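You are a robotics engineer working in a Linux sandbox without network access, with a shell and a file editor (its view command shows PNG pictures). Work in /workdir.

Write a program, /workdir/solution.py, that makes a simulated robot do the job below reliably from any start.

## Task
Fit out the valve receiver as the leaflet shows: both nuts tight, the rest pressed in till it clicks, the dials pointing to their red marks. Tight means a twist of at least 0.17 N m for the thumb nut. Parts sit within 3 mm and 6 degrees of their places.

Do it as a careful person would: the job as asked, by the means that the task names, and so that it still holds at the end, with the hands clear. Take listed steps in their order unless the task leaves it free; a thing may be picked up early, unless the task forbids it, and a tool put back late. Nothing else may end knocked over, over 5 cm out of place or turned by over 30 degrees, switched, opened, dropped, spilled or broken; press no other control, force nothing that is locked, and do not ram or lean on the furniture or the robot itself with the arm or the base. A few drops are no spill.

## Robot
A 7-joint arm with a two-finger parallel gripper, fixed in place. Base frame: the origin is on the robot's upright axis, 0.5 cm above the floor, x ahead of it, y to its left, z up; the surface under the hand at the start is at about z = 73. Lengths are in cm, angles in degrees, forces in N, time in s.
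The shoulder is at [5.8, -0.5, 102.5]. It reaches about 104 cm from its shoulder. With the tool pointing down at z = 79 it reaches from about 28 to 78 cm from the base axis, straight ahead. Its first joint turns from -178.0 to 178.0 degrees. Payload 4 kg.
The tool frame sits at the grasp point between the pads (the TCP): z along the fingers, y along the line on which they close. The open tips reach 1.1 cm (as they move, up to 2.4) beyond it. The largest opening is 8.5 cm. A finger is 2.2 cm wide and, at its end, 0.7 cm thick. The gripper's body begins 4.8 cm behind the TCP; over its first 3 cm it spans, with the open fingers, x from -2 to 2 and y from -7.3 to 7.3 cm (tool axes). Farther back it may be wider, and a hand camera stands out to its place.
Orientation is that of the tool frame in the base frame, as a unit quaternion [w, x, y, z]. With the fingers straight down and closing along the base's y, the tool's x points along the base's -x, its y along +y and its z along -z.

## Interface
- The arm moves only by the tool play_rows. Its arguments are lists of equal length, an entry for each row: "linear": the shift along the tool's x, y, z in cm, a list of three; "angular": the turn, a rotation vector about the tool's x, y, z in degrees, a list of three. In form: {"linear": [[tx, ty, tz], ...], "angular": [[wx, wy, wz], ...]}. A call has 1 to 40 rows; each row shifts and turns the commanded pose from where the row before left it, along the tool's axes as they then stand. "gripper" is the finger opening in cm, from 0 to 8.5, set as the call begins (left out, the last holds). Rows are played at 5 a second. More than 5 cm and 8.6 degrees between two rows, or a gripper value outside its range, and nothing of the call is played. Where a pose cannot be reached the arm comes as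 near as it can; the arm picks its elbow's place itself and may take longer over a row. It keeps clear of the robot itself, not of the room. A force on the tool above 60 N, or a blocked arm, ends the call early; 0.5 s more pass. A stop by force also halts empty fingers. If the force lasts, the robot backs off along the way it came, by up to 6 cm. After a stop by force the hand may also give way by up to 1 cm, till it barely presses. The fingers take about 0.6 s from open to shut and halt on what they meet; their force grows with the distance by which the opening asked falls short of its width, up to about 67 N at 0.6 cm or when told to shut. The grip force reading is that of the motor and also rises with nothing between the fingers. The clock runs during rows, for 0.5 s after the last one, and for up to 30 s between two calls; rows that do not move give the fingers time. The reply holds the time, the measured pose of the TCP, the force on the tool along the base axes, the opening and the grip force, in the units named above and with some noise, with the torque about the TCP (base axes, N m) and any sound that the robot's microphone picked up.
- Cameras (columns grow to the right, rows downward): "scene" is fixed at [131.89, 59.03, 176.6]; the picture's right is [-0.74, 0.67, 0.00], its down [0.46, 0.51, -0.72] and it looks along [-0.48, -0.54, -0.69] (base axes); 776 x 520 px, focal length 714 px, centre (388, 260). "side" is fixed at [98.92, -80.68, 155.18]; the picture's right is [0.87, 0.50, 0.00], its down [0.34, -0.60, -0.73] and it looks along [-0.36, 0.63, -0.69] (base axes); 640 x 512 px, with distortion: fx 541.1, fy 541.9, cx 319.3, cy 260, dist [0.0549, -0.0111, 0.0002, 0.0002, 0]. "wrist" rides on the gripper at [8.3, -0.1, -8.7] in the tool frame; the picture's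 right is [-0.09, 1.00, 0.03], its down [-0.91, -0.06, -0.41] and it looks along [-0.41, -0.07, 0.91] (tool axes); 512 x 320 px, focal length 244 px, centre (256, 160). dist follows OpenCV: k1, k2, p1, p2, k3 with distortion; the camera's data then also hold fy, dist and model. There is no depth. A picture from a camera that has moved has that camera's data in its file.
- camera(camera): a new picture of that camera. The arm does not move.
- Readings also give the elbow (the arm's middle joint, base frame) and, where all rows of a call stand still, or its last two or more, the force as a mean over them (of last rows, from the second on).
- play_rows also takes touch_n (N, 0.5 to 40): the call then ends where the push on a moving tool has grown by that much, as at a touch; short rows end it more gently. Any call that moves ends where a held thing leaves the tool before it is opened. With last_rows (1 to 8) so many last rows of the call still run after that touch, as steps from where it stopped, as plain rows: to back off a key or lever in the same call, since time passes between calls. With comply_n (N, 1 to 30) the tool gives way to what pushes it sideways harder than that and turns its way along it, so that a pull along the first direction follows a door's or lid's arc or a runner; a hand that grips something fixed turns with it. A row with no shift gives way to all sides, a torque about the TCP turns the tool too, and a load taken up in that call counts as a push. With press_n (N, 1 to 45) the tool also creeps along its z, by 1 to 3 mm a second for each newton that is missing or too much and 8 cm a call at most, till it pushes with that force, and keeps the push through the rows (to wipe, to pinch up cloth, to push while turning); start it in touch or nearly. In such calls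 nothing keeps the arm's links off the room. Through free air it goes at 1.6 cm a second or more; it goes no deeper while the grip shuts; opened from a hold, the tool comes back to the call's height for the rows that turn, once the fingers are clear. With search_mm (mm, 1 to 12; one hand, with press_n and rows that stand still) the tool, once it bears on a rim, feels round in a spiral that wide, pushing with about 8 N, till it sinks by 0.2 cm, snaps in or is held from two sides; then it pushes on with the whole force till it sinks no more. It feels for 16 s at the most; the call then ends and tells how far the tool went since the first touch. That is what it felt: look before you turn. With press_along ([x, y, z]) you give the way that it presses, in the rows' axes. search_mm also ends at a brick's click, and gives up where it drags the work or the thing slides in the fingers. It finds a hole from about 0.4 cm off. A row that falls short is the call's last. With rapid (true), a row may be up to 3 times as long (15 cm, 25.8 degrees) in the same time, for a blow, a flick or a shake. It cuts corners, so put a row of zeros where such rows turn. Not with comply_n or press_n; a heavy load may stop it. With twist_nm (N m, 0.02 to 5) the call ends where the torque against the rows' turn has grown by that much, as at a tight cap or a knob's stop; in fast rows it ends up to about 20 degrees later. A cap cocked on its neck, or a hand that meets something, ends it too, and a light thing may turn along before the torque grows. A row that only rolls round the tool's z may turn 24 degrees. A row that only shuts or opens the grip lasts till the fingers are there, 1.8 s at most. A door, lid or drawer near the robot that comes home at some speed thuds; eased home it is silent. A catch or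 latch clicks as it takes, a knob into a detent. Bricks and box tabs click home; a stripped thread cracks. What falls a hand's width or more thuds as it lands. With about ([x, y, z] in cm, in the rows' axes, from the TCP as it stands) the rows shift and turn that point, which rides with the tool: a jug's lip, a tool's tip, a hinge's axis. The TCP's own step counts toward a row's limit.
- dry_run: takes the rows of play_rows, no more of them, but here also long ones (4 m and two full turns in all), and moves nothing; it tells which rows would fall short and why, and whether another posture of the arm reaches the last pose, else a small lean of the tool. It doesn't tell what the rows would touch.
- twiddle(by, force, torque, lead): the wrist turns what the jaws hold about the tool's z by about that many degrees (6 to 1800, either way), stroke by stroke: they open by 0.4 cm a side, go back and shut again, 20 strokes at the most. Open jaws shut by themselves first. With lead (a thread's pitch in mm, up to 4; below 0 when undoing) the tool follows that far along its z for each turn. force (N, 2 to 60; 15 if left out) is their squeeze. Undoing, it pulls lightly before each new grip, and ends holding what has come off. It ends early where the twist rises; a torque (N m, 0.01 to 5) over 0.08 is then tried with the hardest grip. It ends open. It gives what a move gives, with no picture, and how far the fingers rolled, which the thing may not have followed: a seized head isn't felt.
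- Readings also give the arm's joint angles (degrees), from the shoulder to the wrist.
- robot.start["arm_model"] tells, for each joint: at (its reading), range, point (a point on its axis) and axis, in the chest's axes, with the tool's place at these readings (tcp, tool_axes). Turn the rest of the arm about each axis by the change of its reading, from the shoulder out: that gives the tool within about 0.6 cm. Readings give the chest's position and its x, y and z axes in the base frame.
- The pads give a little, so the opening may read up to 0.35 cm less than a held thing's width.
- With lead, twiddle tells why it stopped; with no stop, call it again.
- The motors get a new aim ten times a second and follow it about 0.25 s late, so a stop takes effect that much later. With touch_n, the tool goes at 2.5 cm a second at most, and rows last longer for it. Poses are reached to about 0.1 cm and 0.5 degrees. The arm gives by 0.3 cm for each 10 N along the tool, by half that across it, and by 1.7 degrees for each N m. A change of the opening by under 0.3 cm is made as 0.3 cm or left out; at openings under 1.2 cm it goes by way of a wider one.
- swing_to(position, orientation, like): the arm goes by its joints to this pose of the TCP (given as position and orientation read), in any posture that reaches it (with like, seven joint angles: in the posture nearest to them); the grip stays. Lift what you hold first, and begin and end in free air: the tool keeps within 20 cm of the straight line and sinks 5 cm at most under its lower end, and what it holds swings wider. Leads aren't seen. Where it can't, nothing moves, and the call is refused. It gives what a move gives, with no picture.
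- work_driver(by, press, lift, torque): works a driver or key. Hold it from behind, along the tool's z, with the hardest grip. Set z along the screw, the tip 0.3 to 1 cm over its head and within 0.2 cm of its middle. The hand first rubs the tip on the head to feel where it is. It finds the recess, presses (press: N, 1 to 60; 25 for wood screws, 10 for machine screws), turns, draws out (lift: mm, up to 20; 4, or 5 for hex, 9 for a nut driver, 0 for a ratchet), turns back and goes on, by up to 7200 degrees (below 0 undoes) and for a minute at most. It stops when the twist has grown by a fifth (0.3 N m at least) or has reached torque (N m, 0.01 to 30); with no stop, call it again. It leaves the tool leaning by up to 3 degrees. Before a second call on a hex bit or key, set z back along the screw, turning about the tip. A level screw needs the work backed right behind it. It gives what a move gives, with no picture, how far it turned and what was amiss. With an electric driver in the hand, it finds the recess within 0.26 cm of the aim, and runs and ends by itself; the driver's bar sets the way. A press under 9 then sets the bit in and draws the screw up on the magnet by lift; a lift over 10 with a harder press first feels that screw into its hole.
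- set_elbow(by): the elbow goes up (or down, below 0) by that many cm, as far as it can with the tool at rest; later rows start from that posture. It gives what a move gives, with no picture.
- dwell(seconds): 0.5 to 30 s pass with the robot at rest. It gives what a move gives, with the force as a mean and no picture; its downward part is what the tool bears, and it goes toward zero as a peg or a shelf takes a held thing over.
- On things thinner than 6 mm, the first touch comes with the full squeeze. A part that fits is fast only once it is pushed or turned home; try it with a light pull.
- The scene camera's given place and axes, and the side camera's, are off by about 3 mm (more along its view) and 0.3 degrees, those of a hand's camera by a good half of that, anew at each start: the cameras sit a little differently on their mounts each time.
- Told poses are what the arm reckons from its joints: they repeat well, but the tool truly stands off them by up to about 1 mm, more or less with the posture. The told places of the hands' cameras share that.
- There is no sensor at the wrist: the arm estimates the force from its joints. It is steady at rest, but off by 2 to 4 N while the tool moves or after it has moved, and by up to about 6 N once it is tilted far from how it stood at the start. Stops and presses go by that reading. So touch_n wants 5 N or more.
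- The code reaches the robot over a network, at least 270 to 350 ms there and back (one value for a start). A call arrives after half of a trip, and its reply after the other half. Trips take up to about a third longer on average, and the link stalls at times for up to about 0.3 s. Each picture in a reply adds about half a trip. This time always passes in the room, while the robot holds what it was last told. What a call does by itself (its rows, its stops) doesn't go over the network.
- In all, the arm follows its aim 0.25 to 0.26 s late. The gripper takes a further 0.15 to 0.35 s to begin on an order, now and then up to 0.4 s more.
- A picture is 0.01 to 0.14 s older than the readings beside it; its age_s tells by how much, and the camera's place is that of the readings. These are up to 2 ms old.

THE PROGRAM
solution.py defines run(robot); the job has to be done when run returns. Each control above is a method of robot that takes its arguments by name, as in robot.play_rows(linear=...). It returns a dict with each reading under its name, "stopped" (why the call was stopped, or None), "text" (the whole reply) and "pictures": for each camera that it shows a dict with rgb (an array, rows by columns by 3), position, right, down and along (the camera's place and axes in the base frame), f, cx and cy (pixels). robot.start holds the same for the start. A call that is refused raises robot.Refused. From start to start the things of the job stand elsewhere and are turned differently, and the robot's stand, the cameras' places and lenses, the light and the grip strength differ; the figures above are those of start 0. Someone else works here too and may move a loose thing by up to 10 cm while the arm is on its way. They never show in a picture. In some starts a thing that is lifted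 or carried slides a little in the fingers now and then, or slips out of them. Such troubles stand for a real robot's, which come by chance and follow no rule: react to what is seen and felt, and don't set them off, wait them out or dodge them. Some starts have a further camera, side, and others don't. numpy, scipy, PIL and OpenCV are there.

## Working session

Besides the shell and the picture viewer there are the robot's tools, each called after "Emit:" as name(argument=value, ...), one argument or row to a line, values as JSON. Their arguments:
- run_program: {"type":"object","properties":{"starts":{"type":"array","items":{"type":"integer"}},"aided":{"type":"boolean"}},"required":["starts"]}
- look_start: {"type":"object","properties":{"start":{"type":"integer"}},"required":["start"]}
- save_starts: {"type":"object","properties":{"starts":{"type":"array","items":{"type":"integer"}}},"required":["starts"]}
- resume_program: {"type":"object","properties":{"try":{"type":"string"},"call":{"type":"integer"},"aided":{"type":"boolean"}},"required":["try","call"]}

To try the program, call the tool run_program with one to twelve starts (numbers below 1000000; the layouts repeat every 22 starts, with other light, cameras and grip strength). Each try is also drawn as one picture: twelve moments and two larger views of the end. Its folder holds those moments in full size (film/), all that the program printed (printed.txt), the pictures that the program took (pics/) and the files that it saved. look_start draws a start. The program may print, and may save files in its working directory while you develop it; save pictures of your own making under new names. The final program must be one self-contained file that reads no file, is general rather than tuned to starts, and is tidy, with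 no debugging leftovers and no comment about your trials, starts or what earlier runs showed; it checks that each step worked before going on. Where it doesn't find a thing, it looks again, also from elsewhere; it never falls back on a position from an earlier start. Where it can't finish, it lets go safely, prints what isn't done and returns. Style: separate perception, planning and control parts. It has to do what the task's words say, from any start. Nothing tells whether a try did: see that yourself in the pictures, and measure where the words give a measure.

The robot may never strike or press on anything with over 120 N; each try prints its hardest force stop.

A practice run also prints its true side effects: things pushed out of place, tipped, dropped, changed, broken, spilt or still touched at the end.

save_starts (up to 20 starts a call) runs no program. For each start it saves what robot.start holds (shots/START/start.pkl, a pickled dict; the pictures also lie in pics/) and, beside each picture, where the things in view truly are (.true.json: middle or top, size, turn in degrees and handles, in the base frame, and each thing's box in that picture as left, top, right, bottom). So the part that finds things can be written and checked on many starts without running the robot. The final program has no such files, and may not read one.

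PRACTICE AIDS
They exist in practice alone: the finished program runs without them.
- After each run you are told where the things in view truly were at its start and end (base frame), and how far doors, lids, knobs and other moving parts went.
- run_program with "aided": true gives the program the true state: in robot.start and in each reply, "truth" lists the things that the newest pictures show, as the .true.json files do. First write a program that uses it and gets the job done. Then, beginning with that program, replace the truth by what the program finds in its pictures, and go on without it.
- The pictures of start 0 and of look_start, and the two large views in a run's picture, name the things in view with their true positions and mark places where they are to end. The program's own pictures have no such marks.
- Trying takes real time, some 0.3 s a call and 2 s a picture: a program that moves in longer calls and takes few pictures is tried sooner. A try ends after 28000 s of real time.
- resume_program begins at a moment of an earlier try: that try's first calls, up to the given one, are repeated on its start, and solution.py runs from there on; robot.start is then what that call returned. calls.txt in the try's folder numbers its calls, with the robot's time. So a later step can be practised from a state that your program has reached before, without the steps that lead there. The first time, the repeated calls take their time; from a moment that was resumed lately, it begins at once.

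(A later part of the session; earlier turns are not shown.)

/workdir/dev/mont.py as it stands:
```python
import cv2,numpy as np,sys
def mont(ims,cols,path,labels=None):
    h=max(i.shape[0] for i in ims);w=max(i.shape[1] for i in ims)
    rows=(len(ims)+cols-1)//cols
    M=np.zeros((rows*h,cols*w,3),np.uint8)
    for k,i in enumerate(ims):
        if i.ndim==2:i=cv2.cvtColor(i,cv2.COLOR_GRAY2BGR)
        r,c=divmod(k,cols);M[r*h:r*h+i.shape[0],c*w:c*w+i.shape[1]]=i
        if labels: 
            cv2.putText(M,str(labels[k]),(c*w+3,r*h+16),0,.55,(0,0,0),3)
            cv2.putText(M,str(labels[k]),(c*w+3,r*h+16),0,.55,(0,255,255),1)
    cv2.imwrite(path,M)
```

```bash
cd /workdir && cat src/30_vision.py
```

```text
# ======================================================================================
# Perception: pictures, and the fitting of shapes to them
# ======================================================================================


@dataclass
class Mount:
    """The wrist camera's pose in the tool frame, as told and as calibrated."""
    told: Pose
    true: Pose


class View:
    """One picture together with the pose of its camera."""

    def __init__(self, picture, mount=None, opening=None):
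        axes = Rotation.from_matrix(np.c_[picture["right"], picture["down"], picture["along"]])
        self.camera = Pose(axes.as_matrix(), picture["position"])
        self.opening = opening
        if mount:
            self.tool = self.camera @ mount.told.inverse
            self.camera = self.tool @ mount.true
        self.rgb = np.ascontiguousarray(picture["rgb"], np.uint8)
        self.focal = picture["f"]
        self.centre = np.array([picture["cx"], picture["cy"]]) - 0.5
        self.size = np.array(self.rgb.shape[1::-1])
        self.votes = {}

    def project(self, points):
        local = self.camera.inverse(points)
        return self.centre + self.focal * local[..., :2] / np.maximum(local[..., 2:], 1.0)

    def on_plane(self, pixels, height):
        """Where the rays through these pixels meet a level plane."""
        rays = np.c_[(pixels - self.centre) / self.focal, np.ones(len(pixels))] @ self.camera.R.T
        return self.camera.t + rays * (height - self.camera.t[2]) / np.minimum(rays[:, 2:], -1e-3)

    def shows(self, points, border=3):
        """Whether points lie in the picture and not behind the fingers."""
        pixels = self.project(points)
        shown = ((pixels >= border) & (pixels < self.size - 1 - border)).all(-1)
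        if self.opening is not None:
            between = np.abs(self.tool.inverse(points)[..., 1]) < self.opening / 2 - 0.1
            column, row = np.moveaxis(np.clip(pixels, 0, self.size - 1).astype(int), -1, 0)
            shown &= between | ~self.finger_mask[row, column]
        return shown

    def shadow(self, clouds):
        """The pixels covered by the convex hulls of these clouds of points."""
        mask = np.zeros(self.rgb.shape[:2], np.uint8)
        for cloud in clouds:
            if (self.camera.inverse(cloud)[:, 2] > 1).any():
                cv2.fillConvexPoly(mask, cv2.convexHull(self.project(cloud).astype(np.int32)), 1)
        return mask

    @cached_property
    def finger_mask(self):
        blocks = [] if self.opening is None else finger_blocks(self.opening)
        return cv2.dilate(self.shadow(self.tool(corners(block)) for block in blocks), np.ones((7, 7))) > 0

    def uncovered(self, bodies, within=None):
        """Which cells of a map of votes show neither these placed shapes nor the fingers."""
        free = (self.shadow(pose(cloud) for shape, pose in bodies for cloud in shape.hulls) == 0) & ~self.finger_mask
        return np.pad(free if within is None else free & (self.shadow([within]) > 0), 1)

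    @cached_property
    def tones(self):
        """Lightness and two colour differences, scaled so that equal steps are equally telling."""
        red, green, blue = np.moveaxis((self.rgb.astype(np.float32) / 255 + 0.02) ** 0.75, -1, 0)
        tones = np.dstack([(red + green + blue) / 3, red - green, 0.7 * ((red + green) / 2 - blue)])
        return cv2.GaussianBlur(tones, (0, 0), 0.6)

    @cached_property
    def hsv(self):
        return cv2.split(cv2.cvtColor(cv2.GaussianBlur(self.rgb, (0, 0), 0.7), cv2.COLOR_RGB2HSV_FULL))

    @cached_property
    def table(self):
        """For each pixel, from 0 to 100, whether it has the wood colour that rules the picture's middle."""
        hue, saturation, value = (channel.astype(np.float32) for channel in self.hsv)
        chroma = np.dstack(cv2.polarToCart(saturation, hue * np.float32(np.pi / 128)))
        row, column = np.nonzero(cv2.erode(self.likeness("table") * ~self.finger_mask, np.ones((15, 15))) > 0.5)
        if len(row) < 4000:
            return np.zeros(hue.shape, np.uint8)
        pick = even_picks(np.exp(-0.5 * (norm(np.c_[column, row] - self.centre) / 80) ** 2), 2000)
        samples, bright = chroma[row[pick], column[pick]], value[row[pick], column[pick]]
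        near = norm(samples - np.median(samples, 0)) < 40
        for _ in range(4):
            distance = norm(samples - samples[near].mean(0))
            near = distance <= max(20, np.percentile(distance, 20))
        whiten = np.linalg.cholesky(np.linalg.inv(np.cov(samples[near].T) + 16 * np.eye(2))).astype(np.float32)
        alike = np.clip(2.2 - norm((chroma - samples[near].mean(0)) @ whiten) / 2, 0, 1)
        return (100 * alike * np.interp(value / np.median(bright[near]), [0.3, 0.55, 1.15, 1.4], [0, 1, 1, 0])).astype(np.uint8)

    @cached_property
    def edge_votes(self):
        """For eight directions and each pixel, from 0 to 100, whether an edge runs that way close by."""
        across, down = (cv2.Sobel(self.tones, -1, *order, scale=1 / 8) for order in ((1, 0), (0, 1)))
        xx, yy, xy = dot(across, across), dot(down, down), dot(across, down)
        votes = []
        for angle in np.arange(8) * np.pi / 4:
            bias = float(np.cos(angle)) * (yy - xx) / 2 - float(np.sin(angle)) * xy
            strength = np.maximum(np.sqrt(np.abs((xx + yy) / 2 + bias)) - np.sqrt(np.abs((xx + yy) / 2 - bias)) - 0.006, 0)
            clarity = cv2.GaussianBlur(100 * strength / (strength + 0.03), (0, 0), 0.7)
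            votes.append(np.pad(np.where(self.finger_mask, 0, clarity).astype(np.uint8), 1))
        return np.array(votes)

    def likeness(self, material):
        """For each pixel, from 0 to 1, whether it has this material's colour."""
        steps, best = np.arange(256, dtype=np.float32), 0
        for hue, saturation, value in COLOURS[material]:
            beyond = [(np.abs(wrap(steps * 360 / 256 - sum(hue) / 2)) - (hue[1] - hue[0]) / 2) / 8]
            beyond += [np.maximum(low - steps / 255, steps / 255 - high) / 0.12 for low, high in (saturation, value)]
            h, s, v = (cv2.LUT(channel, np.clip(1 - excess, 0, 1)) for channel, excess in zip(self.hsv, beyond))
            best = np.maximum(best, h * s * v)
        return best

    def vote(self, material):
        """For each pixel, from -100 to 100, whether it speaks for this material; 0 where nothing is seen."""
        if material not in self.votes:
            vote = cv2.GaussianBlur(self.likeness(material) * (200 - self.table * np.float32(1.2)) - 100, (0, 0), 0.8)
            self.votes[material] = np.pad(np.where(self.finger_mask, 0, vote).astype(np.int8), 1)
        return self.votes[material]

    def cells(self, pixels):
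        """The rows and columns of pixels in a map of votes."""
        return tuple(np.clip(pixels[..., k] + 1.5, 0, self.size[k] + 1).astype(int) for k in (1, 0))

    def nearest_edges(self, pixels, normals, reach):
        """Along each normal, the distance to the most likely edge and how clear it is (0 to 1)."""
        step = max(0.5, reach / 6)
        offsets = np.arange(-14, 15) * step
        lines = pixels[:, None] + normals[:, None] * offsets[:, None]
        aside = normals[:, None, ::-1] * [0.6, -0.6]
        one, other = (cv2.remap(self.tones, (lines + shift).astype(np.float32), None, cv2.INTER_CUBIC,
                                borderMode=cv2.BORDER_REPLICATE) for shift in (aside, -aside))
        middle = (one + other) / 2
        slope = norm(middle[:, 2:] - middle[:, :-2]) / min(2 * step, 2.0)
        skew = norm(one - other)[:, 2:-2] / 1.2
        before, here, after = slope[:, :-2], slope[:, 1:-1], slope[:, 2:]
        strength = np.maximum(here - 1.5 * skew - 0.002, 0) * ((here >= before) & (here > after))
        clarity = strength / (strength + 0.02)
        best = np.argmax(clarity * np.exp(-0.5 * (offsets[2:-2] / reach) ** 2), 1)
        pick = np.arange(len(best)), best
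        bend = np.minimum(before[pick] + after[pick] - 2 * here[pick], -1e-9)
        return offsets[best + 2] + step * np.clip((before[pick] - after[pick]) / (2 * bend), -1, 1), clarity[pick]


class Tracing:
    """The edges of a shape that one view should show, and their match with the picture."""

    def __init__(self, shape, pose, view, screens=()):
        points, spans, materials, crease = shape.outline(pose.inverse(view.camera.t))
        keep = view.shows(pose(points))
        for screen, placed in screens:
            keep &= ~screen.hides(placed.inverse(pose(points)), placed.inverse(view.camera.t))
        self.view, self.points, self.spans = view, points[keep], spans[keep]
        self.materials, self.share = materials[keep], keep.sum() / (len(keep) + 1e-9)
        self.trust = np.where(crease[keep], 0.4, 1.0)

    def match(self, pose, reach):
        """Pixel distances to the picture's edges, their change with a shift, lengths and clarity."""
        view, placed = self.view, pose(self.points)
        pixels = view.project(placed)
        along = view.project(pose(self.points + self.spans)) - pixels
        normals = unit(along)[:, ::-1] * [-1, 1]
        misses, clarity = view.nearest_edges(pixels, normals, reach)
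        local = view.camera.inverse(placed)
        inward = -dot(normals, local[:, :2]) / local[:, 2]
        rates = np.c_[normals, inward] @ view.camera.R.T * view.focal / local[:, 2:]
        return misses, rates, np.minimum(norm(along), 6) * self.trust, clarity

    def evidence(self, pose):
        """How much more of the outline lies on edges than chance gives, relative to its rim's length."""
        misses, _, lengths, clarity = self.match(pose, 1.5)
        pixels = self.view.project(pose(self.points))
        crowding = np.maximum(1 - norm(pixels[:, None] - pixels) / 3, 0) @ lengths / np.maximum(lengths, 3)
        rim = cv2.arcLength(cv2.convexHull(pixels.astype(np.float32)), True)
        return lengths / np.maximum(crowding, 1) @ (clarity / (1 + (misses / 1.2) ** 2) ** 2 - 0.2) / (rim + 5)

    def contrast(self, pose):
        """From -1 to 1, how well each material's colour ends where its outline does."""
        pixels = self.view.project(pose(self.points))
        along = self.view.project(pose(self.points + self.spans)) - pixels
        outward, total = unit(along)[:, ::-1] * [-2, 2], 0.0
        lengths = norm(along) * (self.trust == 1) * (self.materials != "hole")
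        for material in set(self.materials) - {"hole"}:
            vote, own = self.view.vote(material), self.materials == material
            inner, outer = (vote[self.view.cells(pixels[own] + side * outward[own])] / 200 for side in (-1, 1))
            total += lengths[own] @ (inner - outer)
        return total / (lengths.sum() + 5)


@dataclass
class Fit:
    """A fitted pose, the share of edges that the pictures bear out, and what stays uncertain."""
    pose: Pose
    support: float
    doubt: np.ndarray
    growth: float


def fit_edges(shape, pose, views, doubt, reaches=(5, 4, 3, 2, 1.5, 1.2), screens=(), frame=None):
    """Moves a shape until its edges lie on those in the views.

    doubt is how far the given pose may be off: shifts along and turns about the axes of frame
    (the shape's own if left out) and, if given, its relative size. reaches are search widths in pixels.
    """
    frame = frame or Pose(pose.R, pose(shape.middle))
    prior = np.diag(np.r_[doubt, 1e-5][:7] ** -2.0)
    moved, information, support = np.zeros(7), prior, 0.0
    for reach in reaches:
        tracings = [t for t in (Tracing(shape, pose, view, screens) for view in views) if len(t.points)]
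        if not tracings:
            break
        grown = Pose(pose.R * (1 + moved[6]), pose.t)
        misses, rates, lengths, clarity = map(np.concatenate, zip(*(t.match(grown, reach) for t in tracings)))
        points = grown(np.vstack([t.points for t in tracings]))
        slopes = np.c_[rates @ frame.R, np.radians(np.cross(points - frame.t, rates) @ frame.R),
                       dot(rates, points - pose.t)]
        step = np.zeros(7)
        for width in np.geomspace(1.5 * reach, max(0.4 * reach, 0.8), 5):
            agreement = clarity / (1 + ((misses - slopes @ step) / width) ** 2) ** 2
            weighted = slopes.T * (lengths * agreement / width ** 2)
            information = weighted @ slopes + prior
            step = np.linalg.solve(information, weighted @ misses - prior @ moved)
        moved += step
        pose = pose.turned(turn(frame.R @ step[3:6]), frame.t).shifted(frame.R @ step[:3])
        frame = frame.shifted(frame.R @ step[:3])
        support = lengths @ agreement / (lengths.sum() + 10)
    return Fit(pose, support, np.sqrt(np.diag(np.linalg.inv(information)))[:6], 1 + moved[6])


def rough_scores(shape, rotations, middles, views):
    """How well the views' colours (-1 to 1) and edges (0 to 1) suit a shape, for many placements."""
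    points, labels, names = shape.patches
    colours, edges = np.zeros((2, len(middles)))
    for view in views:
        side = np.argmax(np.einsum("kij,ki->kj", rotations, view.camera.t - middles) @ DIRECTIONS.T, 1)
        turned = (np.swapaxes(rotations, 1, 2) @ view.camera.R).astype(np.float32)
        origins = view.camera.inverse(middles - rotations @ shape.middle).astype(np.float32)
        local = np.concatenate([shape.sketches[side], points[side]], 1) @ turned + origins[:, None]
        pixels = view.centre + view.focal * local[..., :2] / np.maximum(local[..., 2:], 0.1)
        starts, ends, inner = np.split(pixels, [SKETCH, 2 * SKETCH], 1)
        colours += np.array([view.vote(name) for name in names])[(labels[side], *view.cells(inner))].mean(1)
        run = np.rint(np.arctan2(*(ends - starts).T[::-1]).T * 8 / np.pi).astype(int) % 8
        edges += view.edge_votes[(run, *view.cells(starts))].mean(1)
    return np.array([colours, edges]) / 100 / max(len(views), 1)


def fit_roughly(shape, seeds, views, shift, angle, give_up=-1.0):
    """The best score near the seed poses and its pose, by a narrowing random search."""
    random = np.random.default_rng(0)
    rotations, middles = np.array([seed.R for seed in seeds]), np.array([seed(shape.middle) for seed in seeds])
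    heights = middles[:, 2]
    for spread, survivors in zip(0.72 ** np.arange(7), (12, 8, 5, 3, 2, 1, 1)):
        brood = max(150 // len(middles), 3)
        parents = np.repeat(np.arange(len(middles)), brood)
        noise = random.normal(size=(len(parents), 6)) * spread * (np.arange(len(parents)) % brood > 0)[:, None]
        rotations = turn(noise[:, 3:] * angle) @ rotations[parents]
        middles, heights = middles[parents] + noise[:, :3] * shift, heights[parents]
        scores = [0.5, 1] @ rough_scores(shape, rotations, middles, views) - 0.03 * (middles[:, 2] - heights) ** 2
        best = scores.reshape(-1, brood).argmax(1) + np.arange(0, len(parents), brood)
        best = best[np.argsort(-scores[best])[:survivors]]
        rotations, middles, heights = rotations[best], middles[best], heights[best]
        if scores[best[0]] < give_up:
            break
    return scores[best[0]], Pose(rotations[0], middles[0]) @ Pose(t=-shape.middle)


def calibrate_mount(told, pictures, opening):
    """The wrist camera's true pose in the tool frame, from where its pictures show the pads."""
    view = View(pictures[0])
    view.camera = told
    view.rgb = np.sqrt(255 * np.mean([picture["rgb"] for picture in pictures], 0))
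    pads = Shape(pad_solids(opening))
    fits = [fit_edges(pads, Pose(t=shift), [view], [0.3] * 3 + [0.17] * 3, (6, 5, 4, 3, 2, 1.5, 1),
                      frame=Pose(t=told.t)) for shift in product((-0.2, 0.2), repeat=3)]
    return Mount(told, max(fits, key=lambda fit: fit.support).pose.inverse @ told)
```

```bash
cd /workdir && cat src/40_perception.py
```

```text
# ======================================================================================
# Perception: the things on the bench
# ======================================================================================

NOMINAL_TABLE = 73.0
FOUND, CLEAR = 0.35, 0.6


@dataclass(eq=False)
class Part:
    kind: Kind
    shape: Shape
    pose: Pose = None
    quality: float = 0.0
    seat: tuple = None

    @property
    def middle(self):
        return self.pose(self.shape.middle)


def level_grid(centre, half, step):
    ticks = [np.arange(-h, h + step / 2, step) for h in np.broadcast_to(half, 2)]
    x, y = np.meshgrid(*ticks, indexing="ij")
    return np.dstack([x, y, 0 * x]) + centre


def vote_map(views, material, grid, known=(), within=None):
    """The mean vote for a material, from -1 to 1, at each point of a grid; known bodies don't count."""
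    total, count = 0.0, 0.0
    for view in views:
        cells = view.cells(view.project(grid))
        unexplained = view.uncovered(known, within)[cells]
        total = total + view.vote(material)[cells] / 100 * unexplained
        count = count + unexplained
    return (total - 0.2) / (count + 0.2)


def peaks(values, grid, radius):
    """The strengths and grid points of blobs of about this radius."""
    cells = radius / norm(grid[0, 1] - grid[0, 0])
    blobs = cv2.GaussianBlur(values, (0, 0), 0.5 * cells) - 0.8 * cv2.GaussianBlur(values, (0, 0), 1.5 * cells)
    tops = (blobs >= cv2.dilate(blobs, np.ones((2 * int(cells) + 1,) * 2))) & (blobs > 0.04)
    return list(zip(blobs[tops], grid[tops]))


def strongest(finds, apart, count):
    """The points of the strongest finds, no two closer on the table than apart."""
    points = []
    for _, point in sorted(finds, key=lambda find: -find[0]):
        if len(points) < count and all(norm((point - other)[:2]) > apart for other in points):
            points.append(point)
    return points


def spun(shape, middle, rest=np.eye(3), step=15):
    """Poses of a shape with its middle at a point, turned all the way round."""
    return [Pose(R @ rest, middle) @ Pose(t=-shape.middle) for R in turn(np.outer(np.arange(0, 360, step), Z))]


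def spot_board(views):
    """The board's rough pose (either way round) from its colour, or None."""
    grid = level_grid((20, 0, NOMINAL_TABLE + 1.3), 95, 1.0)
    teal = (vote_map(views, "teal", grid) > 0).astype(np.uint8)
    teal = cv2.morphologyEx(teal, cv2.MORPH_OPEN, np.ones((3, 3)))
    groups = cv2.connectedComponents(cv2.dilate(teal, np.ones((35, 35))))[1] * teal
    if teal.sum() < 250:
        return None
    points = grid[groups == 1 + np.argmax(np.bincount(groups.ravel())[1:])]
    (x, y), (width, depth), angle = cv2.minAreaRect(points[:, :2].astype(np.float32))
    return Pose(turn(Z * (angle + 90 * (width < depth))), (x, y, grid[0, 0, 2]))


def quality(shape, pose, views, screens=()):
    """How well the views bear out a shape at a pose: about 1 for a clear find, about 0 for nothing."""
    total = weight = 0.0
    for view in views:
        tracing = Tracing(shape, pose, view, screens)
        if len(tracing.points) > 5:
            colours = rough_scores(shape, pose.R[None], pose(shape.middle)[None], [view])[0, 0]
            total += tracing.share * (1.2 * tracing.evidence(pose) + 0.3 * colours + 0.4 * tracing.contrast(pose))
            weight += tracing.share
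    return total / max(weight + 0.1, 1.0)


class Bench:
    """Where everything on the table is."""

    def __init__(self):
        self.scale, self.table = 1.0, NOMINAL_TABLE
        self.board = self.cabinet = self.leaflet = None
        self.board_shape = self.holder_shape = self.cabinet_shape = self.table_outline = None
        self.leaflet_shape = Shape(leaflet_solids(), spacing=1.2)
        self.cloth = np.empty((0, 3))
        self.parts = []

    def place(self, frame, seat):
        return frame @ Pose(turn(Z * seat[3]), np.array(seat[:3]) * self.scale)

    def holders(self, kind):
        return [self.place(self.board, seat) for kinds, seat in HOLDERS if kind in kinds]

    def ground(self, points):
        """The height of the table or the board under each point."""
        on_board = (np.abs(self.board.inverse(points))[..., :2] < self.board_shape.bounds[1, :2]).all(-1)
        return np.where(on_board, self.board.t[2], self.table)

    def over_cabinet(self, points, margin=0.0):
        return (np.abs(self.cabinet.inverse(points))[..., :2] < self.cabinet_shape.bounds[1, :2] + margin).all(-1)

    def screens(self, but=None, near=None):
        """The bodies that may hide something (near a point) from a camera."""
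        return [(self.cabinet_shape, self.cabinet), (self.leaflet_shape, self.leaflet)] + [
            (part.shape, part.pose) for part in self.parts if part.pose and part is not but
            and (near is None or 1.0 < norm(part.middle - near) < part.shape.radius + 6)]

    def find_board(self, views):
        """Finds the board, and with it the table's height and the size of the whole kit."""
        rough = spot_board(views)
        if rough is None:
            return False
        best = None
        for scale, half_turn in product((0.93, 0.97, 1.01), (0, 180)):
            shape = Shape(board_solids(), scale, 0.9)
            pose = rough @ Pose(turn(Z * half_turn))
            for reaches in ((20, 14, 10, 7), (5, 3, 2, 1.5)):
                fit = fit_edges(shape, pose, views, [3, 3, 1, 0.01, 0.01, 3, 0.03], reaches)
                pose, scale = fit.pose, scale * fit.growth
                shape = Shape(board_solids(), scale, 0.9)
            if best is None or fit.support > best[0]:
                best = fit.support, pose, scale
        support, self.board, scale = best
        self.set_scale(scale)
        return support > 0.25

    def set_scale(self, scale):
        self.scale, self.table = scale, self.board.t[2] - 0.8 * scale
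        self.board_shape = Shape(board_solids(), self.scale, 0.5)
        self.holder_shape = Shape(board_solids()[1:], self.scale)
        self.cabinet_shape = Shape(cabinet_solids(), self.scale, 0.5)
        shapes = {kind: Shape(kind.solids, self.scale) for step in STEPS for kind, _ in step}
        self.parts = [Part(kind, shapes[kind]) for step in STEPS for kind, _ in step]

    def find_leaflet(self, views):
        """The leaflet stands along the board's edge."""
        beside = self.board @ Pose(t=(0, 13, self.table - self.board.t[2]))
        _, moved = fit_roughly(self.leaflet_shape, [beside], views, [3, 3, 0], [0, 0, 6])
        fits = [fit_edges(self.leaflet_shape, pose, views, [2, 2, 0.01, 0.01, 0.01, 3], (6, 4, 3, 2), frame=pose)
                for pose in (beside, moved)]
        self.leaflet = max(fits, key=lambda fit: fit.support).pose

    def find_cloth(self, views):
        """Points that fill the space where all views show purple cloth."""
        plan = self.board(level_grid((0, 0, 0), (80, 40), 1.5)).reshape(-1, 3)
        plan = plan[vote_map(views, "purple", plan) > -0.2]
        points = np.vstack([plan + Z * height for height in np.arange(0, 12, 1.5)])
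        self.cloth = points[vote_map(views, "purple", points) > 0.3] if len(plan) > 20 else points[:0]

    def find_cabinet(self, views):
        """Finds the black panel with the white sockets."""
        def fitted(pose):
            return fit_edges(shape, pose, seen, [1, 1, 1, 3, 3, 5], (6, 4, 3, 2, 1.5))

        shape = self.cabinet_shape
        grid = level_grid((*self.board.t[:2], self.board.t[2] + 5.4 * self.scale), 55, 1.5)
        black = vote_map(views, "black", grid, [(self.leaflet_shape, self.leaflet)], self.table_outline)
        for point in strongest(peaks(black, grid, 10), 8, 4):
            seen = self.views_of(point, views, [])
            seeds = np.array_split(spun(shape, point + Z * shape.middle[2], step=10), 4)
            best = max((fitted(fit_roughly(shape, group, seen, [2.5, 2.5, 0.3], [1, 1, 10])[1]) for group in seeds),
                       key=lambda fit: fit.support)
            best = max((fitted(best.pose @ Pose(t=X * slip * self.scale)) for slip in (-5.5, 0, 5.5)),
                       key=lambda fit: fit.support)
            if quality(shape, best.pose, seen) > 0.9:
                self.cabinet = best.pose
                return True
        return False

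    def views_of(self, point, views, screens, count=3):
        """The nearest views that show a point well."""
        around = point + 1.2 * np.array([X, Y, -X, -Y])
        clear = [view for view in views if view.shows(around).all() and not any(
            shape.hides(pose.inverse(point[None] + Z), pose.inverse(view.camera.t))[0] for shape, pose in screens)]
        return sorted(clear, key=lambda view: norm(view.camera.t - point))[:count]

    def floor(self, points):
        return np.where(self.over_cabinet(points), self.cabinet.t[2], self.ground(points))

    def oddness(self, part, pose):
        """A penalty for a pose in which the part would float, sink into the bench or stand on edge."""
        points = pose(part.shape.vertices)
        clearance = (points[:, 2] - (self.floor if self.over_cabinet(points).all() else self.ground)(points)).min()
        ups = [R[2] for R in turn(np.array([0 * Z, *part.kind.rests]))]
        if part.kind.period == 180:
            lean = min(angle_between(np.abs(pose.R[2]), np.abs(up)) for up in ups)
        else:
            lean = min(abs(angle_between(pose.axis, Z) - angle_between(up, Z)) for up in ups)
        return max(0.8 * (-0.3 - clearance), 0.3 * (clearance - 0.6), 0) + min((lean / 80) ** 2, 0.15)

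    def resting(self, part, cue):
        """The ways in which a part may rest on level ground with one material's middle over the origin."""
        points, labels, names = part.shape.patches
        key = points[labels == names.index(cue)].mean(0)
        return [Pose(rest, -rest @ key - Z * ((part.shape.vertices - key) @ rest[2]).min())
                for rest in turn(np.array([0 * Z, *part.kind.rests]))], key

    def fitted(self, part, pose, views, screens=(), reaches=(3, 2, 1.5)):
        """The (quality, pose) of a part after its edges are fitted."""
        pose = fit_edges(part.shape, pose, views, [0.3] * 3 + [5] * 3, reaches, screens).pose
        return quality(part.shape, pose, views, screens) - self.oddness(part, pose), pose

    def sharpen(self, part, pose, views, screens):
        """The best (quality, pose) among a pose, tipped versions of it and those that look much the same."""
        def best_of(poses):
            return max((self.fitted(part, pose, views, screens, (4, 3, 2, 1.5, 1.2)) for pose in poses),
                       key=lambda pair: pair[0])

        body = part.shape.solids[0].bounds.mean(0)
        _, pose = best_of([pose] + [pose.turned(turn(level(a) * 14), pose(body)) for a in (0, 120, 240)])
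        twins = [pose @ Pose().turned(turn(vector), body) for vector in part.kind.twins]
        if len(twins) > 3:
            twins.sort(key=lambda twin: -quality(part.shape, twin, views))
        return best_of([pose] + twins[:3])

    def candidates(self, part, views, cue, point):
        """The (quality, pose, views) of a part for each way in which it may rest at a point."""
        seen = self.views_of(point, views, self.screens(part, point))
        for rest in self.resting(part, cue)[0] if seen else []:
            seeds = [Pose(R, (*point[:2], self.floor(point))) @ rest for R in turn(np.outer(range(0, 360, 10), Z))]
            score, pose = fit_roughly(part.shape, seeds, seen, np.array([0.2, 0.2, 0.1]) * part.shape.radius,
                                      [7, 7, 15], give_up=0.05)
            if score > 0.2:
                yield *self.fitted(part, pose, seen), seen

    def is_free(self, part, pose):
        """Whether a part could be at a pose without being inside something else."""
        points = pose(part.shape.skin(0.5)[0])
        return not any(shape.holds(placed.inverse(points), margin).mean() > 0.3 for shape, placed, margin in [
            (self.holder_shape, self.board, 0.15), *[(*body, 0.3) for body in self.screens(part)]])

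    def places(self, part, cue, views, grid, count):
        """Where over a grid of table points one of the part's materials shows."""
        x, y, _ = np.moveaxis(self.leaflet.inverse(grid), -1, 0)
        open_table = ~self.over_cabinet(grid) & ((np.abs(x) > 21) | (y < 0.5)) & (
            cv2.blur(vote_map(views, "purple", grid + Z), (5, 5)) < -0.2)
        rests, key = self.resting(part, cue)
        known = self.screens() + [(self.holder_shape, self.board)] * (cue in ("amber", "brass", "yellow"))
        finds = []
        for height in {round(rest(key)[2] + 0.5 + extra) for rest, extra in [(rests[0], 1), *product(rests, [0])]}:
            votes = np.maximum(vote_map(views, cue, grid + Z * height, known, self.table_outline), -0.2) + 0.2
            finds += peaks(votes * open_table, grid + Z * height, min(0.55 * part.shape.radius, 2.2))
        return strongest(finds, 1.5, count)

    def find_parts(self, parts, views, centre, half):
        """Looks for these parts round a point, the large ones first and the clearest finds first."""
        grid = Pose(self.board.R, (*centre[:2], self.table + 0.4))(level_grid((0, 0, 0), half, 0.5))
        for part in parts:
            part.pose, part.quality = None, 0.0
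        tried = {}
        for size, needed in ((3.5, CLEAR), (2.5, CLEAR), (0, CLEAR), (2.5, FOUND), (0, FOUND)):
            wanted = [part for part in parts if part.pose is None and part.shape.radius > size * self.scale]
            finds = []
            for kind, part in {part.kind: part for part in wanted}.items():
                for cue in kind.cues:
                    for point in self.places(part, cue, views, grid, 4 if needed == CLEAR else 12):
                        if (kind, cue, *point) not in tried:
                            tried[kind, cue, *point] = list(self.candidates(part, views, cue, point))
                        finds += [(kind, *find) for find in tried[kind, cue, *point]]
            for kind, mark, pose, seen in sorted(finds, key=lambda find: -find[1]):
                part = next((part for part in wanted if part.kind is kind and part.pose is None), None)
                if part and mark > needed - 0.15 and self.is_free(part, pose):
                    mark, pose = self.sharpen(part, pose, seen, self.screens(part, pose(part.shape.middle)))
                    if mark > needed:
                        part.pose, part.quality = pose, mark

    def find_table(self, views):
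        """The outline of the wood round the board."""
        grid = Pose(self.board.R, (*self.board.t[:2], self.table))(level_grid((0, 0, 0), (70, 45), 1.0))
        wood = sum(np.pad(view.table / 50 - 1, 1)[view.cells(view.project(grid))] * view.shows(grid) for view in views)
        beside_board = (np.abs(self.board.inverse(grid))[..., :2] < self.board_shape.bounds[1, :2] + 5).all(-1)
        areas = cv2.connectedComponents(cv2.morphologyEx(((wood > 0) | beside_board).astype(np.uint8),
                                                         cv2.MORPH_OPEN, np.ones((3, 3))))[1]
        inside = grid[areas == areas[70, 45]]
        self.table_outline = inside[ConvexHull(inside[:, :2]).vertices]

    def survey(self, views):
        if not self.find_board(views):
            return False
        self.find_table(views)
        self.find_leaflet(views)
        self.find_cloth(views)
        if not self.find_cabinet(views):
            return False
        self.find_parts(self.parts, views, self.board.t, (58, 32))
        return True
```

```bash
cd /workdir && cat dev/lib.py dev/kin0.py dev/gather.py dev/testsurvey.py dev/both.sh
```

```text
"""exec the src files into this module"""
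import os
os.environ['OMP_NUM_THREADS']='1';os.environ['OPENBLAS_NUM_THREADS']='1'
import glob,sys,time,pickle
sys.path.insert(0,'/workdir/dev')
for _f in sorted(glob.glob('/workdir/src/*.py')): exec(compile(open(_f).read(),_f,'exec'))
import data as D
from mont import mont
def draw(view,items,k=2,centre=None,half=None,out=None,dots=False):
    """overlay (shape,pose) items; optional crop round a 3D centre"""
    if centre is not None:
        u=view.project(np.array(centre));h=half*view.focal/norm(centre-view.camera.t);k=out/2/h;off=out/2-k*u;size=(out,out)
    else: off=np.array([k/2-.5]*2);size=tuple(int(x*k) for x in view.size)
    im=cv2.warpAffine(view.rgb[...,::-1].copy(),np.array([[k,0,off[0]],[0,k,off[1]]]),size,flags=cv2.INTER_CUBIC)
    for n,(sh,po) in enumerate(items):
        P,S,M,C=sh.outline(po.inverse(view.camera.t));ok=view.shows(po(P))
        for a,b,o in zip(view.project(po(P-S*.25))*k+off,view.project(po(P+S*.25))*k+off,ok):
            if max(abs(a).max(),abs(b).max())<5000:cv2.line(im,tuple((a*16).astype(int)),tuple((b*16).astype(int)),(255,0,255) if o else (0,255,0),1,cv2.LINE_AA,4)
    return im
def tool_of(r):
    q=r['orientation'];return Pose(Rotation.from_quat([q[1],q[2],q[3],q[0]]).as_matrix(),r['position'])
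def told_mount(s):
    S=D.start(s);return tool_of(S).inverse@View(S['pictures']['wrist']).camera
_cache={}
def load(s,run='00[56]'):
    """-> list of (name, View), truth, scale"""
    L=D.log(s,run);W=[l for l in L if l[0]!='scene']
    M=calibrate_mount(told_mount(s),[w[1] for w in W[:8]],8.52)
    T=D.truth(L);cab=D.get(T,'cabinet') or D.get(D.truth(D.log(s)),'cabinet')
    V=[(l[0],View(l[1],M,8.52) if l[0]!='scene' else View(l[1])) for l in L]
    for (n,v),l in zip(V,L):v.truth=l[2];v.name=n
    return [v for n,v in V],T,(cab[0]['size'][0]+cab[0]['size'][1])/46
def param_fit(fn,par,inst,free=None,reaches=(3,2,2,1.5,1.5,1.2,1.2),scale_sd=1e-4,spacing=.25,damp=.15):
    """inst: list of [pose,views,scale]; par dict updated in place"""
    free=free or list(par)
    for reach in reaches:
        n=len(free);H=np.eye(n)/damp**2;g=np.zeros(n);sup=[]
        sh=Shape(fn(par),1,spacing);eps=1e-6
        shs=[Shape(fn({**par,k:par[k]+eps}),1,spacing) for k in free]
        for x in shs:x.hides=lambda p,e:sh._last
        oh=sh.hides
        def hid(p,e): sh._last=oh(p,e);return sh._last
        sh.hides=hid
        back=[]
        for I in inst:
            pose,views,s=I;J=[];r=[];w=[];ll=0
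            for v in views:
                eye=pose.inverse(v.camera.t)/s
                P,S,M,C=sh.outline(eye);keep=v.shows(pose(P*s))
                if keep.sum()<3:continue
                try:dP=np.stack([(x.outline(eye)[0]-P)/eps for x in shs],1)[keep]*s@pose.R.T
                except Exception as e:continue
                t=Tracing.__new__(Tracing);t.view=v;t.points=P[keep]*s;t.spans=S[keep]*s;t.trust=np.where(C[keep],.4,1);t.materials=M[keep]
                m,ra,le,cl=t.match(pose,reach);Q=pose(t.points)-pose.t
                J.append(np.c_[ra,np.radians(np.cross(Q,ra)),dot(ra,Q),dot(dP,ra[:,None])]);r.append(m)
                wd=max(.5*reach,.8);w.append(le*cl/(1+(m/wd)**2)**2/wd**2);ll+=le.sum()
            if not J:continue
            J=np.vstack(J);r=np.concatenate(r);w=np.concatenate(w);A=(J.T*w)@J;b=(J.T*w)@r;sup.append(w.sum()*wd**2/ll)
            A[:7,:7]+=np.diag(np.array([.3,.3,.3,3,3,3,scale_sd])**-2.);Ai=np.linalg.inv(A[:7,:7])
            H+=A[7:,7:]-A[7:,:7]@Ai@A[:7,7:];g+=b[7:]-A[7:,:7]@Ai@b[:7];back.append((I,Ai,A[:7,7:],b[:7]))
        d=np.linalg.solve(H,g)
        for k,x in zip(free,d):par[k]+=x
        for I,Ai,B,b in back:
            x=Ai@(b-B@d);I[0]=Pose(turn(x[3:6])@I[0].R,I[0].t+x[:3]);I[2]*=1+x[6]
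    print({k:round(float(par[k]),3) for k in par},'support',np.round(np.mean(sup),3))
def bench(s):
    d=pickle.load(open(f'/workdir/tmp/bench{s}.pkl','rb'));B=Bench();P=[p and Pose(*p) for p in d['poses']]
    B.board,B.cabinet,B.leaflet=P[:3];B.set_scale(d['scale']);B.cloth=d['cloth'];B.table_outline=d['table_outline']
    for p,q in zip(B.parts,P[3:]):p.pose=q
    return B
import numpy as np, pickle, time, os
from scipy.spatial.transform import Rotation as Rot
np.set_printoptions(precision=2,suppress=True,linewidth=200)
PTS=np.array([[6,0,-12.84],[6,-.54,0],[6,-1.18,21.04],[6,-.54,42.07],[6,.1,62.91],[6,.12,73.51],[6,.14,90.25]])+[0,0,102.48]
AXS=np.array([[0,0,1],[0,1,0],[0,0,-1],[0,1,0],[0,0,-1],[0,1,0],[0,0,-1.]])
TCP=np.array([6,.14,104.46+102.48]);T0=np.diag([-1.,-1,1])
LO=np.array([-175,-126,-175,2,-175,-117,-175.]);HI=np.array([175,126,175,145,175,117,175.])
def rv(v): return Rot.from_rotvec(v).as_matrix()
def fk(q):
    R=np.eye(3);t=np.zeros(3);P=[];A=[]
    for i in range(7):
        p=R@PTS[i]+t;P.append(p);A.append(R@AXS[i])
        R=R@rv(np.radians(q[i])*AXS[i]);t=p-R@PTS[i]
    return R@TCP+t,R@T0,np.array(P),np.array(A)
def ik(p,R,flip=False):
    w=p-R[:,2]*30.95-[6,0,102.48];d=np.linalg.norm(w);a,b=42.07,31.44
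    if d>73.45: return None
    q1=np.arctan2(w[1],w[0]);q4=np.arccos((d*d-a*a-b*b)/(2*a*b))
    q2=np.arctan2(np.hypot(w[0],w[1]),w[2])-np.arctan2(b*np.sin(q4),a+b*np.cos(q4))
    M=(rv([0,0,q1])@rv([0,q2+q4,0])).T@R@T0
    e=Rot.from_matrix(M).as_euler('ZYZ')
    if flip:e=np.array([e[0]+np.pi,-e[1],e[2]+np.pi])
    q=np.degrees([q1,q2,0,q4,-e[0],e[1],-e[2]]);return (q+180)%360-180
def pose(r):
    q=r['orientation'];return np.array(r['position'],float),Rot.from_quat([q[1],q[2],q[3],q[0]]).as_matrix()
def quat(R):
    q=Rot.from_matrix(R).as_quat();return [float(q[3]),*map(float,q[:3])]
import builtins
_f=open("log.txt","w")
def print(*a): builtins.print(*a,file=_f,flush=True)
class A:
    def __init__(s,robot):
        s.r=robot;s.last=robot.start;s.p,s.R=pose(s.last)
        c=robot.start['pictures'].get('wrist') or robot.camera(camera='wrist')['pictures']['wrist']
        s.cp=s.R.T@(c['position']-s.p);s.cR=s.R.T@np.c_[c['right'],c['down'],c['along']]
        s.log=[]
    def show(s,r,tag):
        s.last=r;s.p,s.R=pose(r)
        ex={k:v for k,v in r.items() if k not in('text','time','position','orientation','contact_force','torque','grip_width','grasp_force','joint angles','elbow','chest position','chest axes','truth','pictures',"joints allow a turn about the tool's z of") and v is not None}
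        print(tag,r['time'],r['position'],'F',r['contact_force'],'T',r['torque'],'g',r['grip_width'],r['grasp_force'],'q',r['joint angles'],ex)
    def go(s,p,R,step=4,**k):
        p=np.array(p,float)
        v=Rot.from_matrix(s.R.T@R).as_rotvec()
        n=int(max(np.linalg.norm(p-s.p)/step,np.degrees(np.linalg.norm(v))/8))+1
        L=[];W=[];Rc=s.R
        for i in range(n):
            L.append((Rc.T@(p-s.p)/n).tolist());W.append(np.degrees(v/n).tolist());Rc=Rc@rv(v/n)
        r=s.r.play_rows(linear=L,angular=W,**k);s.show(r,'go');return r
    def swing(s,p,R):
        q=ik(p,R)
        if q is None: print('unreach',p);return False
        try:r=s.r.swing_to(position=list(map(float,p)),orientation=quat(R),like=q.tolist())
        except s.r.Refused as e: print('REF',e,q);return False
        s.show(r,'swing');print('   want',q,s.p-p,np.degrees(Rot.from_matrix(s.R.T@R).magnitude()));return True
    def view(s,tgt,d,az,el):
        az,el=np.radians([az,el])
        al=np.array([np.cos(az)*np.cos(el),np.sin(az)*np.cos(el),-np.sin(el)])
        ri=np.array([-np.sin(az),np.cos(az),0])
        C=np.c_[ri,np.cross(al,ri),al]
        u,_,v=np.linalg.svd(C@s.cR.T);R=u@v
        return np.array(tgt)-al*d-R@s.cp,R
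    def pic(s,name,cam='wrist'):
        r=s.r.camera(camera=cam);s.log.append((name,r['pictures'][cam],r.get('truth'),s.p,s.R,s.last['grip_width']));return r
    def look(s,tgt,d,az,el,name):
        if s.swing(*s.view(tgt,d,az,el)): s.pic(name)
    def save(s): pickle.dump(s.log,open('log.pkl','wb'))
import numpy as np, pickle, time, os
from scipy.spatial.transform import Rotation as Rot
np.set_printoptions(precision=2,suppress=True,linewidth=200)
PTS=np.array([[6,0,-12.84],[6,-.54,0],[6,-1.18,21.04],[6,-.54,42.07],[6,.1,62.91],[6,.12,73.51],[6,.14,90.25]])+[0,0,102.48]
AXS=np.array([[0,0,1],[0,1,0],[0,0,-1],[0,1,0],[0,0,-1],[0,1,0],[0,0,-1.]])
TCP=np.array([6,.14,104.46+102.48]);T0=np.diag([-1.,-1,1])
LO=np.array([-175,-126,-175,2,-175,-117,-175.]);HI=np.array([175,126,175,145,175,117,175.])
def rv(v): return Rot.from_rotvec(v).as_matrix()
def fk(q):
    R=np.eye(3);t=np.zeros(3);P=[];A=[]
    for i in range(7):
        p=R@PTS[i]+t;P.append(p);A.append(R@AXS[i])
        R=R@rv(np.radians(q[i])*AXS[i]);t=p-R@PTS[i]
    return R@TCP+t,R@T0,np.array(P),np.array(A)
def ik(p,R,flip=False):
    w=p-R[:,2]*30.95-[6,0,102.48];d=np.linalg.norm(w);a,b=42.07,31.44
    if d>73.45: return None
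    q1=np.arctan2(w[1],w[0]);q4=np.arccos((d*d-a*a-b*b)/(2*a*b))
    q2=np.arctan2(np.hypot(w[0],w[1]),w[2])-np.arctan2(b*np.sin(q4),a+b*np.cos(q4))
    M=(rv([0,0,q1])@rv([0,q2+q4,0])).T@R@T0
    e=Rot.from_matrix(M).as_euler('ZYZ')
    if flip:e=np.array([e[0]+np.pi,-e[1],e[2]+np.pi])
    q=np.degrees([q1,q2,0,q4,-e[0],e[1],-e[2]]);return (q+180)%360-180
def pose(r):
    q=r['orientation'];return np.array(r['position'],float),Rot.from_quat([q[1],q[2],q[3],q[0]]).as_matrix()
def quat(R):
    q=Rot.from_matrix(R).as_quat();return [float(q[3]),*map(float,q[:3])]
import builtins
_f=open("log.txt","w")
def print(*a): builtins.print(*a,file=_f,flush=True)
class A:
    def __init__(s,robot):
        s.r=robot;s.last=robot.start;s.p,s.R=pose(s.last)
        c=robot.start['pictures'].get('wrist') or robot.camera(camera='wrist')['pictures']['wrist']
        s.cp=s.R.T@(c['position']-s.p);s.cR=s.R.T@np.c_[c['right'],c['down'],c['along']]
        s.log=[]
    def show(s,r,tag):
        s.last=r;s.p,s.R=pose(r)
        ex={k:v for k,v in r.items() if k not in('text','time','position','orientation','contact_force','torque','grip_width','grasp_force','joint angles','elbow','chest position','chest axes','truth','pictures',"joints allow a turn about the tool's z of") and v is not None}
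        print(tag,r['time'],r['position'],'F',r['contact_force'],'T',r['torque'],'g',r['grip_width'],r['grasp_force'],'q',r['joint angles'],ex)
    def go(s,p,R,step=4,**k):
        p=np.array(p,float)
        v=Rot.from_matrix(s.R.T@R).as_rotvec()
        n=int(max(np.linalg.norm(p-s.p)/step,np.degrees(np.linalg.norm(v))/8))+1
        L=[];W=[];Rc=s.R
        for i in range(n):
            L.append((Rc.T@(p-s.p)/n).tolist());W.append(np.degrees(v/n).tolist());Rc=Rc@rv(v/n)
        r=s.r.play_rows(linear=L,angular=W,**k);s.show(r,'go');return r
    def swing(s,p,R):
        q=ik(p,R)
        if q is None: print('unreach',p);return False
        try:r=s.r.swing_to(position=list(map(float,p)),orientation=quat(R),like=q.tolist())
        except s.r.Refused as e: print('REF',e,q);return False
        s.show(r,'swing');print('   want',q,s.p-p,np.degrees(Rot.from_matrix(s.R.T@R).magnitude()));return True
    def view(s,tgt,d,az,el):
        az,el=np.radians([az,el])
        al=np.array([np.cos(az)*np.cos(el),np.sin(az)*np.cos(el),-np.sin(el)])
        ri=np.array([-np.sin(az),np.cos(az),0])
        C=np.c_[ri,np.cross(al,ri),al]
        u,_,v=np.linalg.svd(C@s.cR.T);R=u@v
        return np.array(tgt)-al*d-R@s.cp,R
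    def pic(s,name,cam='wrist'):
        r=s.r.camera(camera=cam);s.log.append((name,r['pictures'][cam],r.get('truth'),s.p,s.R,s.last['grip_width']));return r
    def look(s,tgt,d,az,el,name):
        if s.swing(*s.view(tgt,d,az,el)): s.pic(name)
    def save(s): pickle.dump(s.log,open('log.pkl','wb'))
import cv2
def okq(q): return q is not None and (q>LO+3).all() and (q<HI-3).all() and q[3]>12
def camview(a,tgt,d,az,zen,roll):
    """camera at distance d from tgt, at azimuth az & zenith zen; tool x heading roll"""
    az,zen,roll=np.radians([az,zen,roll])
    al=-np.array([np.cos(az)*np.sin(zen),np.sin(az)*np.sin(zen),np.cos(zen)])
    h=-np.array([np.cos(roll),np.sin(roll),0]);dn=h-al*(h@al);dn/=np.linalg.norm(dn)
    C=np.c_[np.cross(dn,al),dn,al]
    u,_,v=np.linalg.svd(C@a.cR.T);R=u@v
    return np.array(tgt)-al*d-R@a.cp,R
def run(robot):
    a=A(robot)
    c=robot.start['pictures']['scene']
    hsv=cv2.cvtColor(c['rgb'],cv2.COLOR_RGB2HSV)
    m=((hsv[...,0]>70)&(hsv[...,0]<103)&(hsv[...,1]>80)&(hsv[...,2]>50)).astype(np.uint8)
    m=cv2.morphologyEx(m,cv2.MORPH_OPEN,np.ones((5,5)))
    v,u=np.nonzero(m);d=np.outer((u-c['cx'])/c['f'],c['right'])+np.outer((v-c['cy'])/c['f'],c['down'])+c['along']
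    P=(c['position']+d*((74.3-c['position'][2])/d[:,2])[:,None])[:,:2]
    P=P[(np.linalg.norm(P-np.median(P,0),axis=1)<70)&(np.linalg.norm(P,axis=1)<100)&(P[:,0]>5)]
    (cx,cy),(w,h),an=cv2.minAreaRect(P.astype(np.float32));print(cx,cy,w,h,an)
    if w<h:an+=90
    e=np.array([np.cos(np.radians(an)),np.sin(np.radians(an)),0]);M=np.array([cx,cy,74.3])
    if np.cross(M,e)[2]<0:e=-e
    def bearing(t):return np.degrees(np.arctan2(t[1],t[0]-6))
    def tryview(t,d,az,zen,roll,name,zmin=86):
        for k in range(8):
            n=np.array([np.cos(np.radians(az)),np.sin(np.radians(az))])*zen-k*5*np.array([np.cos(np.radians(bearing(t))),np.sin(np.radians(bearing(t)))])
            p,R=camview(a,t,d,np.degrees(np.arctan2(n[1],n[0])),np.linalg.norm(n),roll)
            p[2]=max(p[2],zmin)
            if okq(ik(p,R)):
                if a.swing(p,R):a.pic(name)
                return
        print('no view',name)
    a.go([a.p[0],a.p[1],112],a.R)
    for s in(-40,-24,-8,8,24,40):
        t=M+s*e;tryview(t,37,0,0,bearing(t),'survey',104)
        if s in(-40,40):
            a.pic('scene','scene')
    T=robot.start['truth']
    cab=[t for t in T if 'cabinet' in t['name']][0];t=np.array(cab['centre'])+[0,0,3];b=bearing(t)
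    for az,zen,roll in((0,0,0),(90,22,70),(-90,22,-70),(0,18,0)):
        tryview(t,25,b+az,zen,b+roll,'cab',96)
    for t in sorted(T,key=lambda t:bearing(t['centre'])):
        if t['name'].split()[-1] in('cabinet','leaflet','t-shirt','board'):continue
        p=np.array(t['centre']);b=bearing(p)
        if np.hypot(p[0]-6,p[1])<44:continue
        tryview(p,21,b+90,20,b+25,t['name'],89.5)
        tryview(p,21,b-90,20,b-25,t['name'],89.5)
    a.save()
from lib import *
KEY={'orange coil':'orange','green coil':'green','pilot light':'pilot','thumb nut':'nut'}
def check(B,T,verbose=False):
    out=[]
    for p in B.parts:
        ts=D.get(T,KEY.get(p.kind.name,p.kind.name))
        if p.pose is None:out.append(f'{p.kind.name} MISSING');continue
        if not ts:out.append(f'{p.kind.name} no truth');continue
        t=min(ts,key=lambda t:norm(t['centre']-p.middle));d=norm(t['centre']-p.middle);dt=angle_between(p.pose.axis,Z)-t['tilt']
        if d>.5 or abs(dt)>15 or verbose:out.append(f'{p.kind.name} d={d:.1f} tilt {t["tilt"]}{dt:+.0f} q={p.quality:.2f}')
    return out
if __name__=='__main__':
  for s in map(int,sys.argv[1:]) if sys.argv[1:] else D.STARTS:
    V,T,sc=load(s);W=[v for v in V if v.name=='survey'];B=Bench();t=time.time();ok=B.survey(W)
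    b=D.get(T,'board')[0];c=D.get(T,'cabinet')[0]
    print(s,ok,f'{time.time()-t:.1f}s',B.cabinet and round(norm(B.cabinet(-2*sc*Z)-c['centre']),1),round(quality(B.cabinet_shape,B.cabinet,B.views_of(B.cabinet.t,W,[])),2),round(quality(B.cabinet_shape,B.cabinet@Pose(t=X*5.5*sc),B.views_of(B.cabinet.t,W,[])),2),ok and check(B,T),'minq %.2f'%min([p.quality for p in B.parts if p.pose] or [0]),flush=True)
    pickle.dump(dict(scale=B.scale,table=B.table,cloth=B.cloth,table_outline=B.table_outline,poses=[p and (p.R,p.t) for p in [B.board,B.cabinet,B.leaflet]+[p.pose for p in B.parts]]),open(f'/workdir/tmp/bench{s}.pkl','wb'))
    if len(sys.argv)==2:mont([draw(v,[(p.shape,p.pose) for p in B.parts if p.pose]+B.screens()[:2],1.2) for v in W],2,'/workdir/tmp/a.png')
python $1 1 2 3 4 5 6 29 8 31 10 11 > /workdir/tmp/o1 2>&1 & python $1 12 22 13 14 15 16 17 18 19 20 > /workdir/tmp/o2 2>&1; wait; cat /workdir/tmp/o1 /workdir/tmp/o2
```

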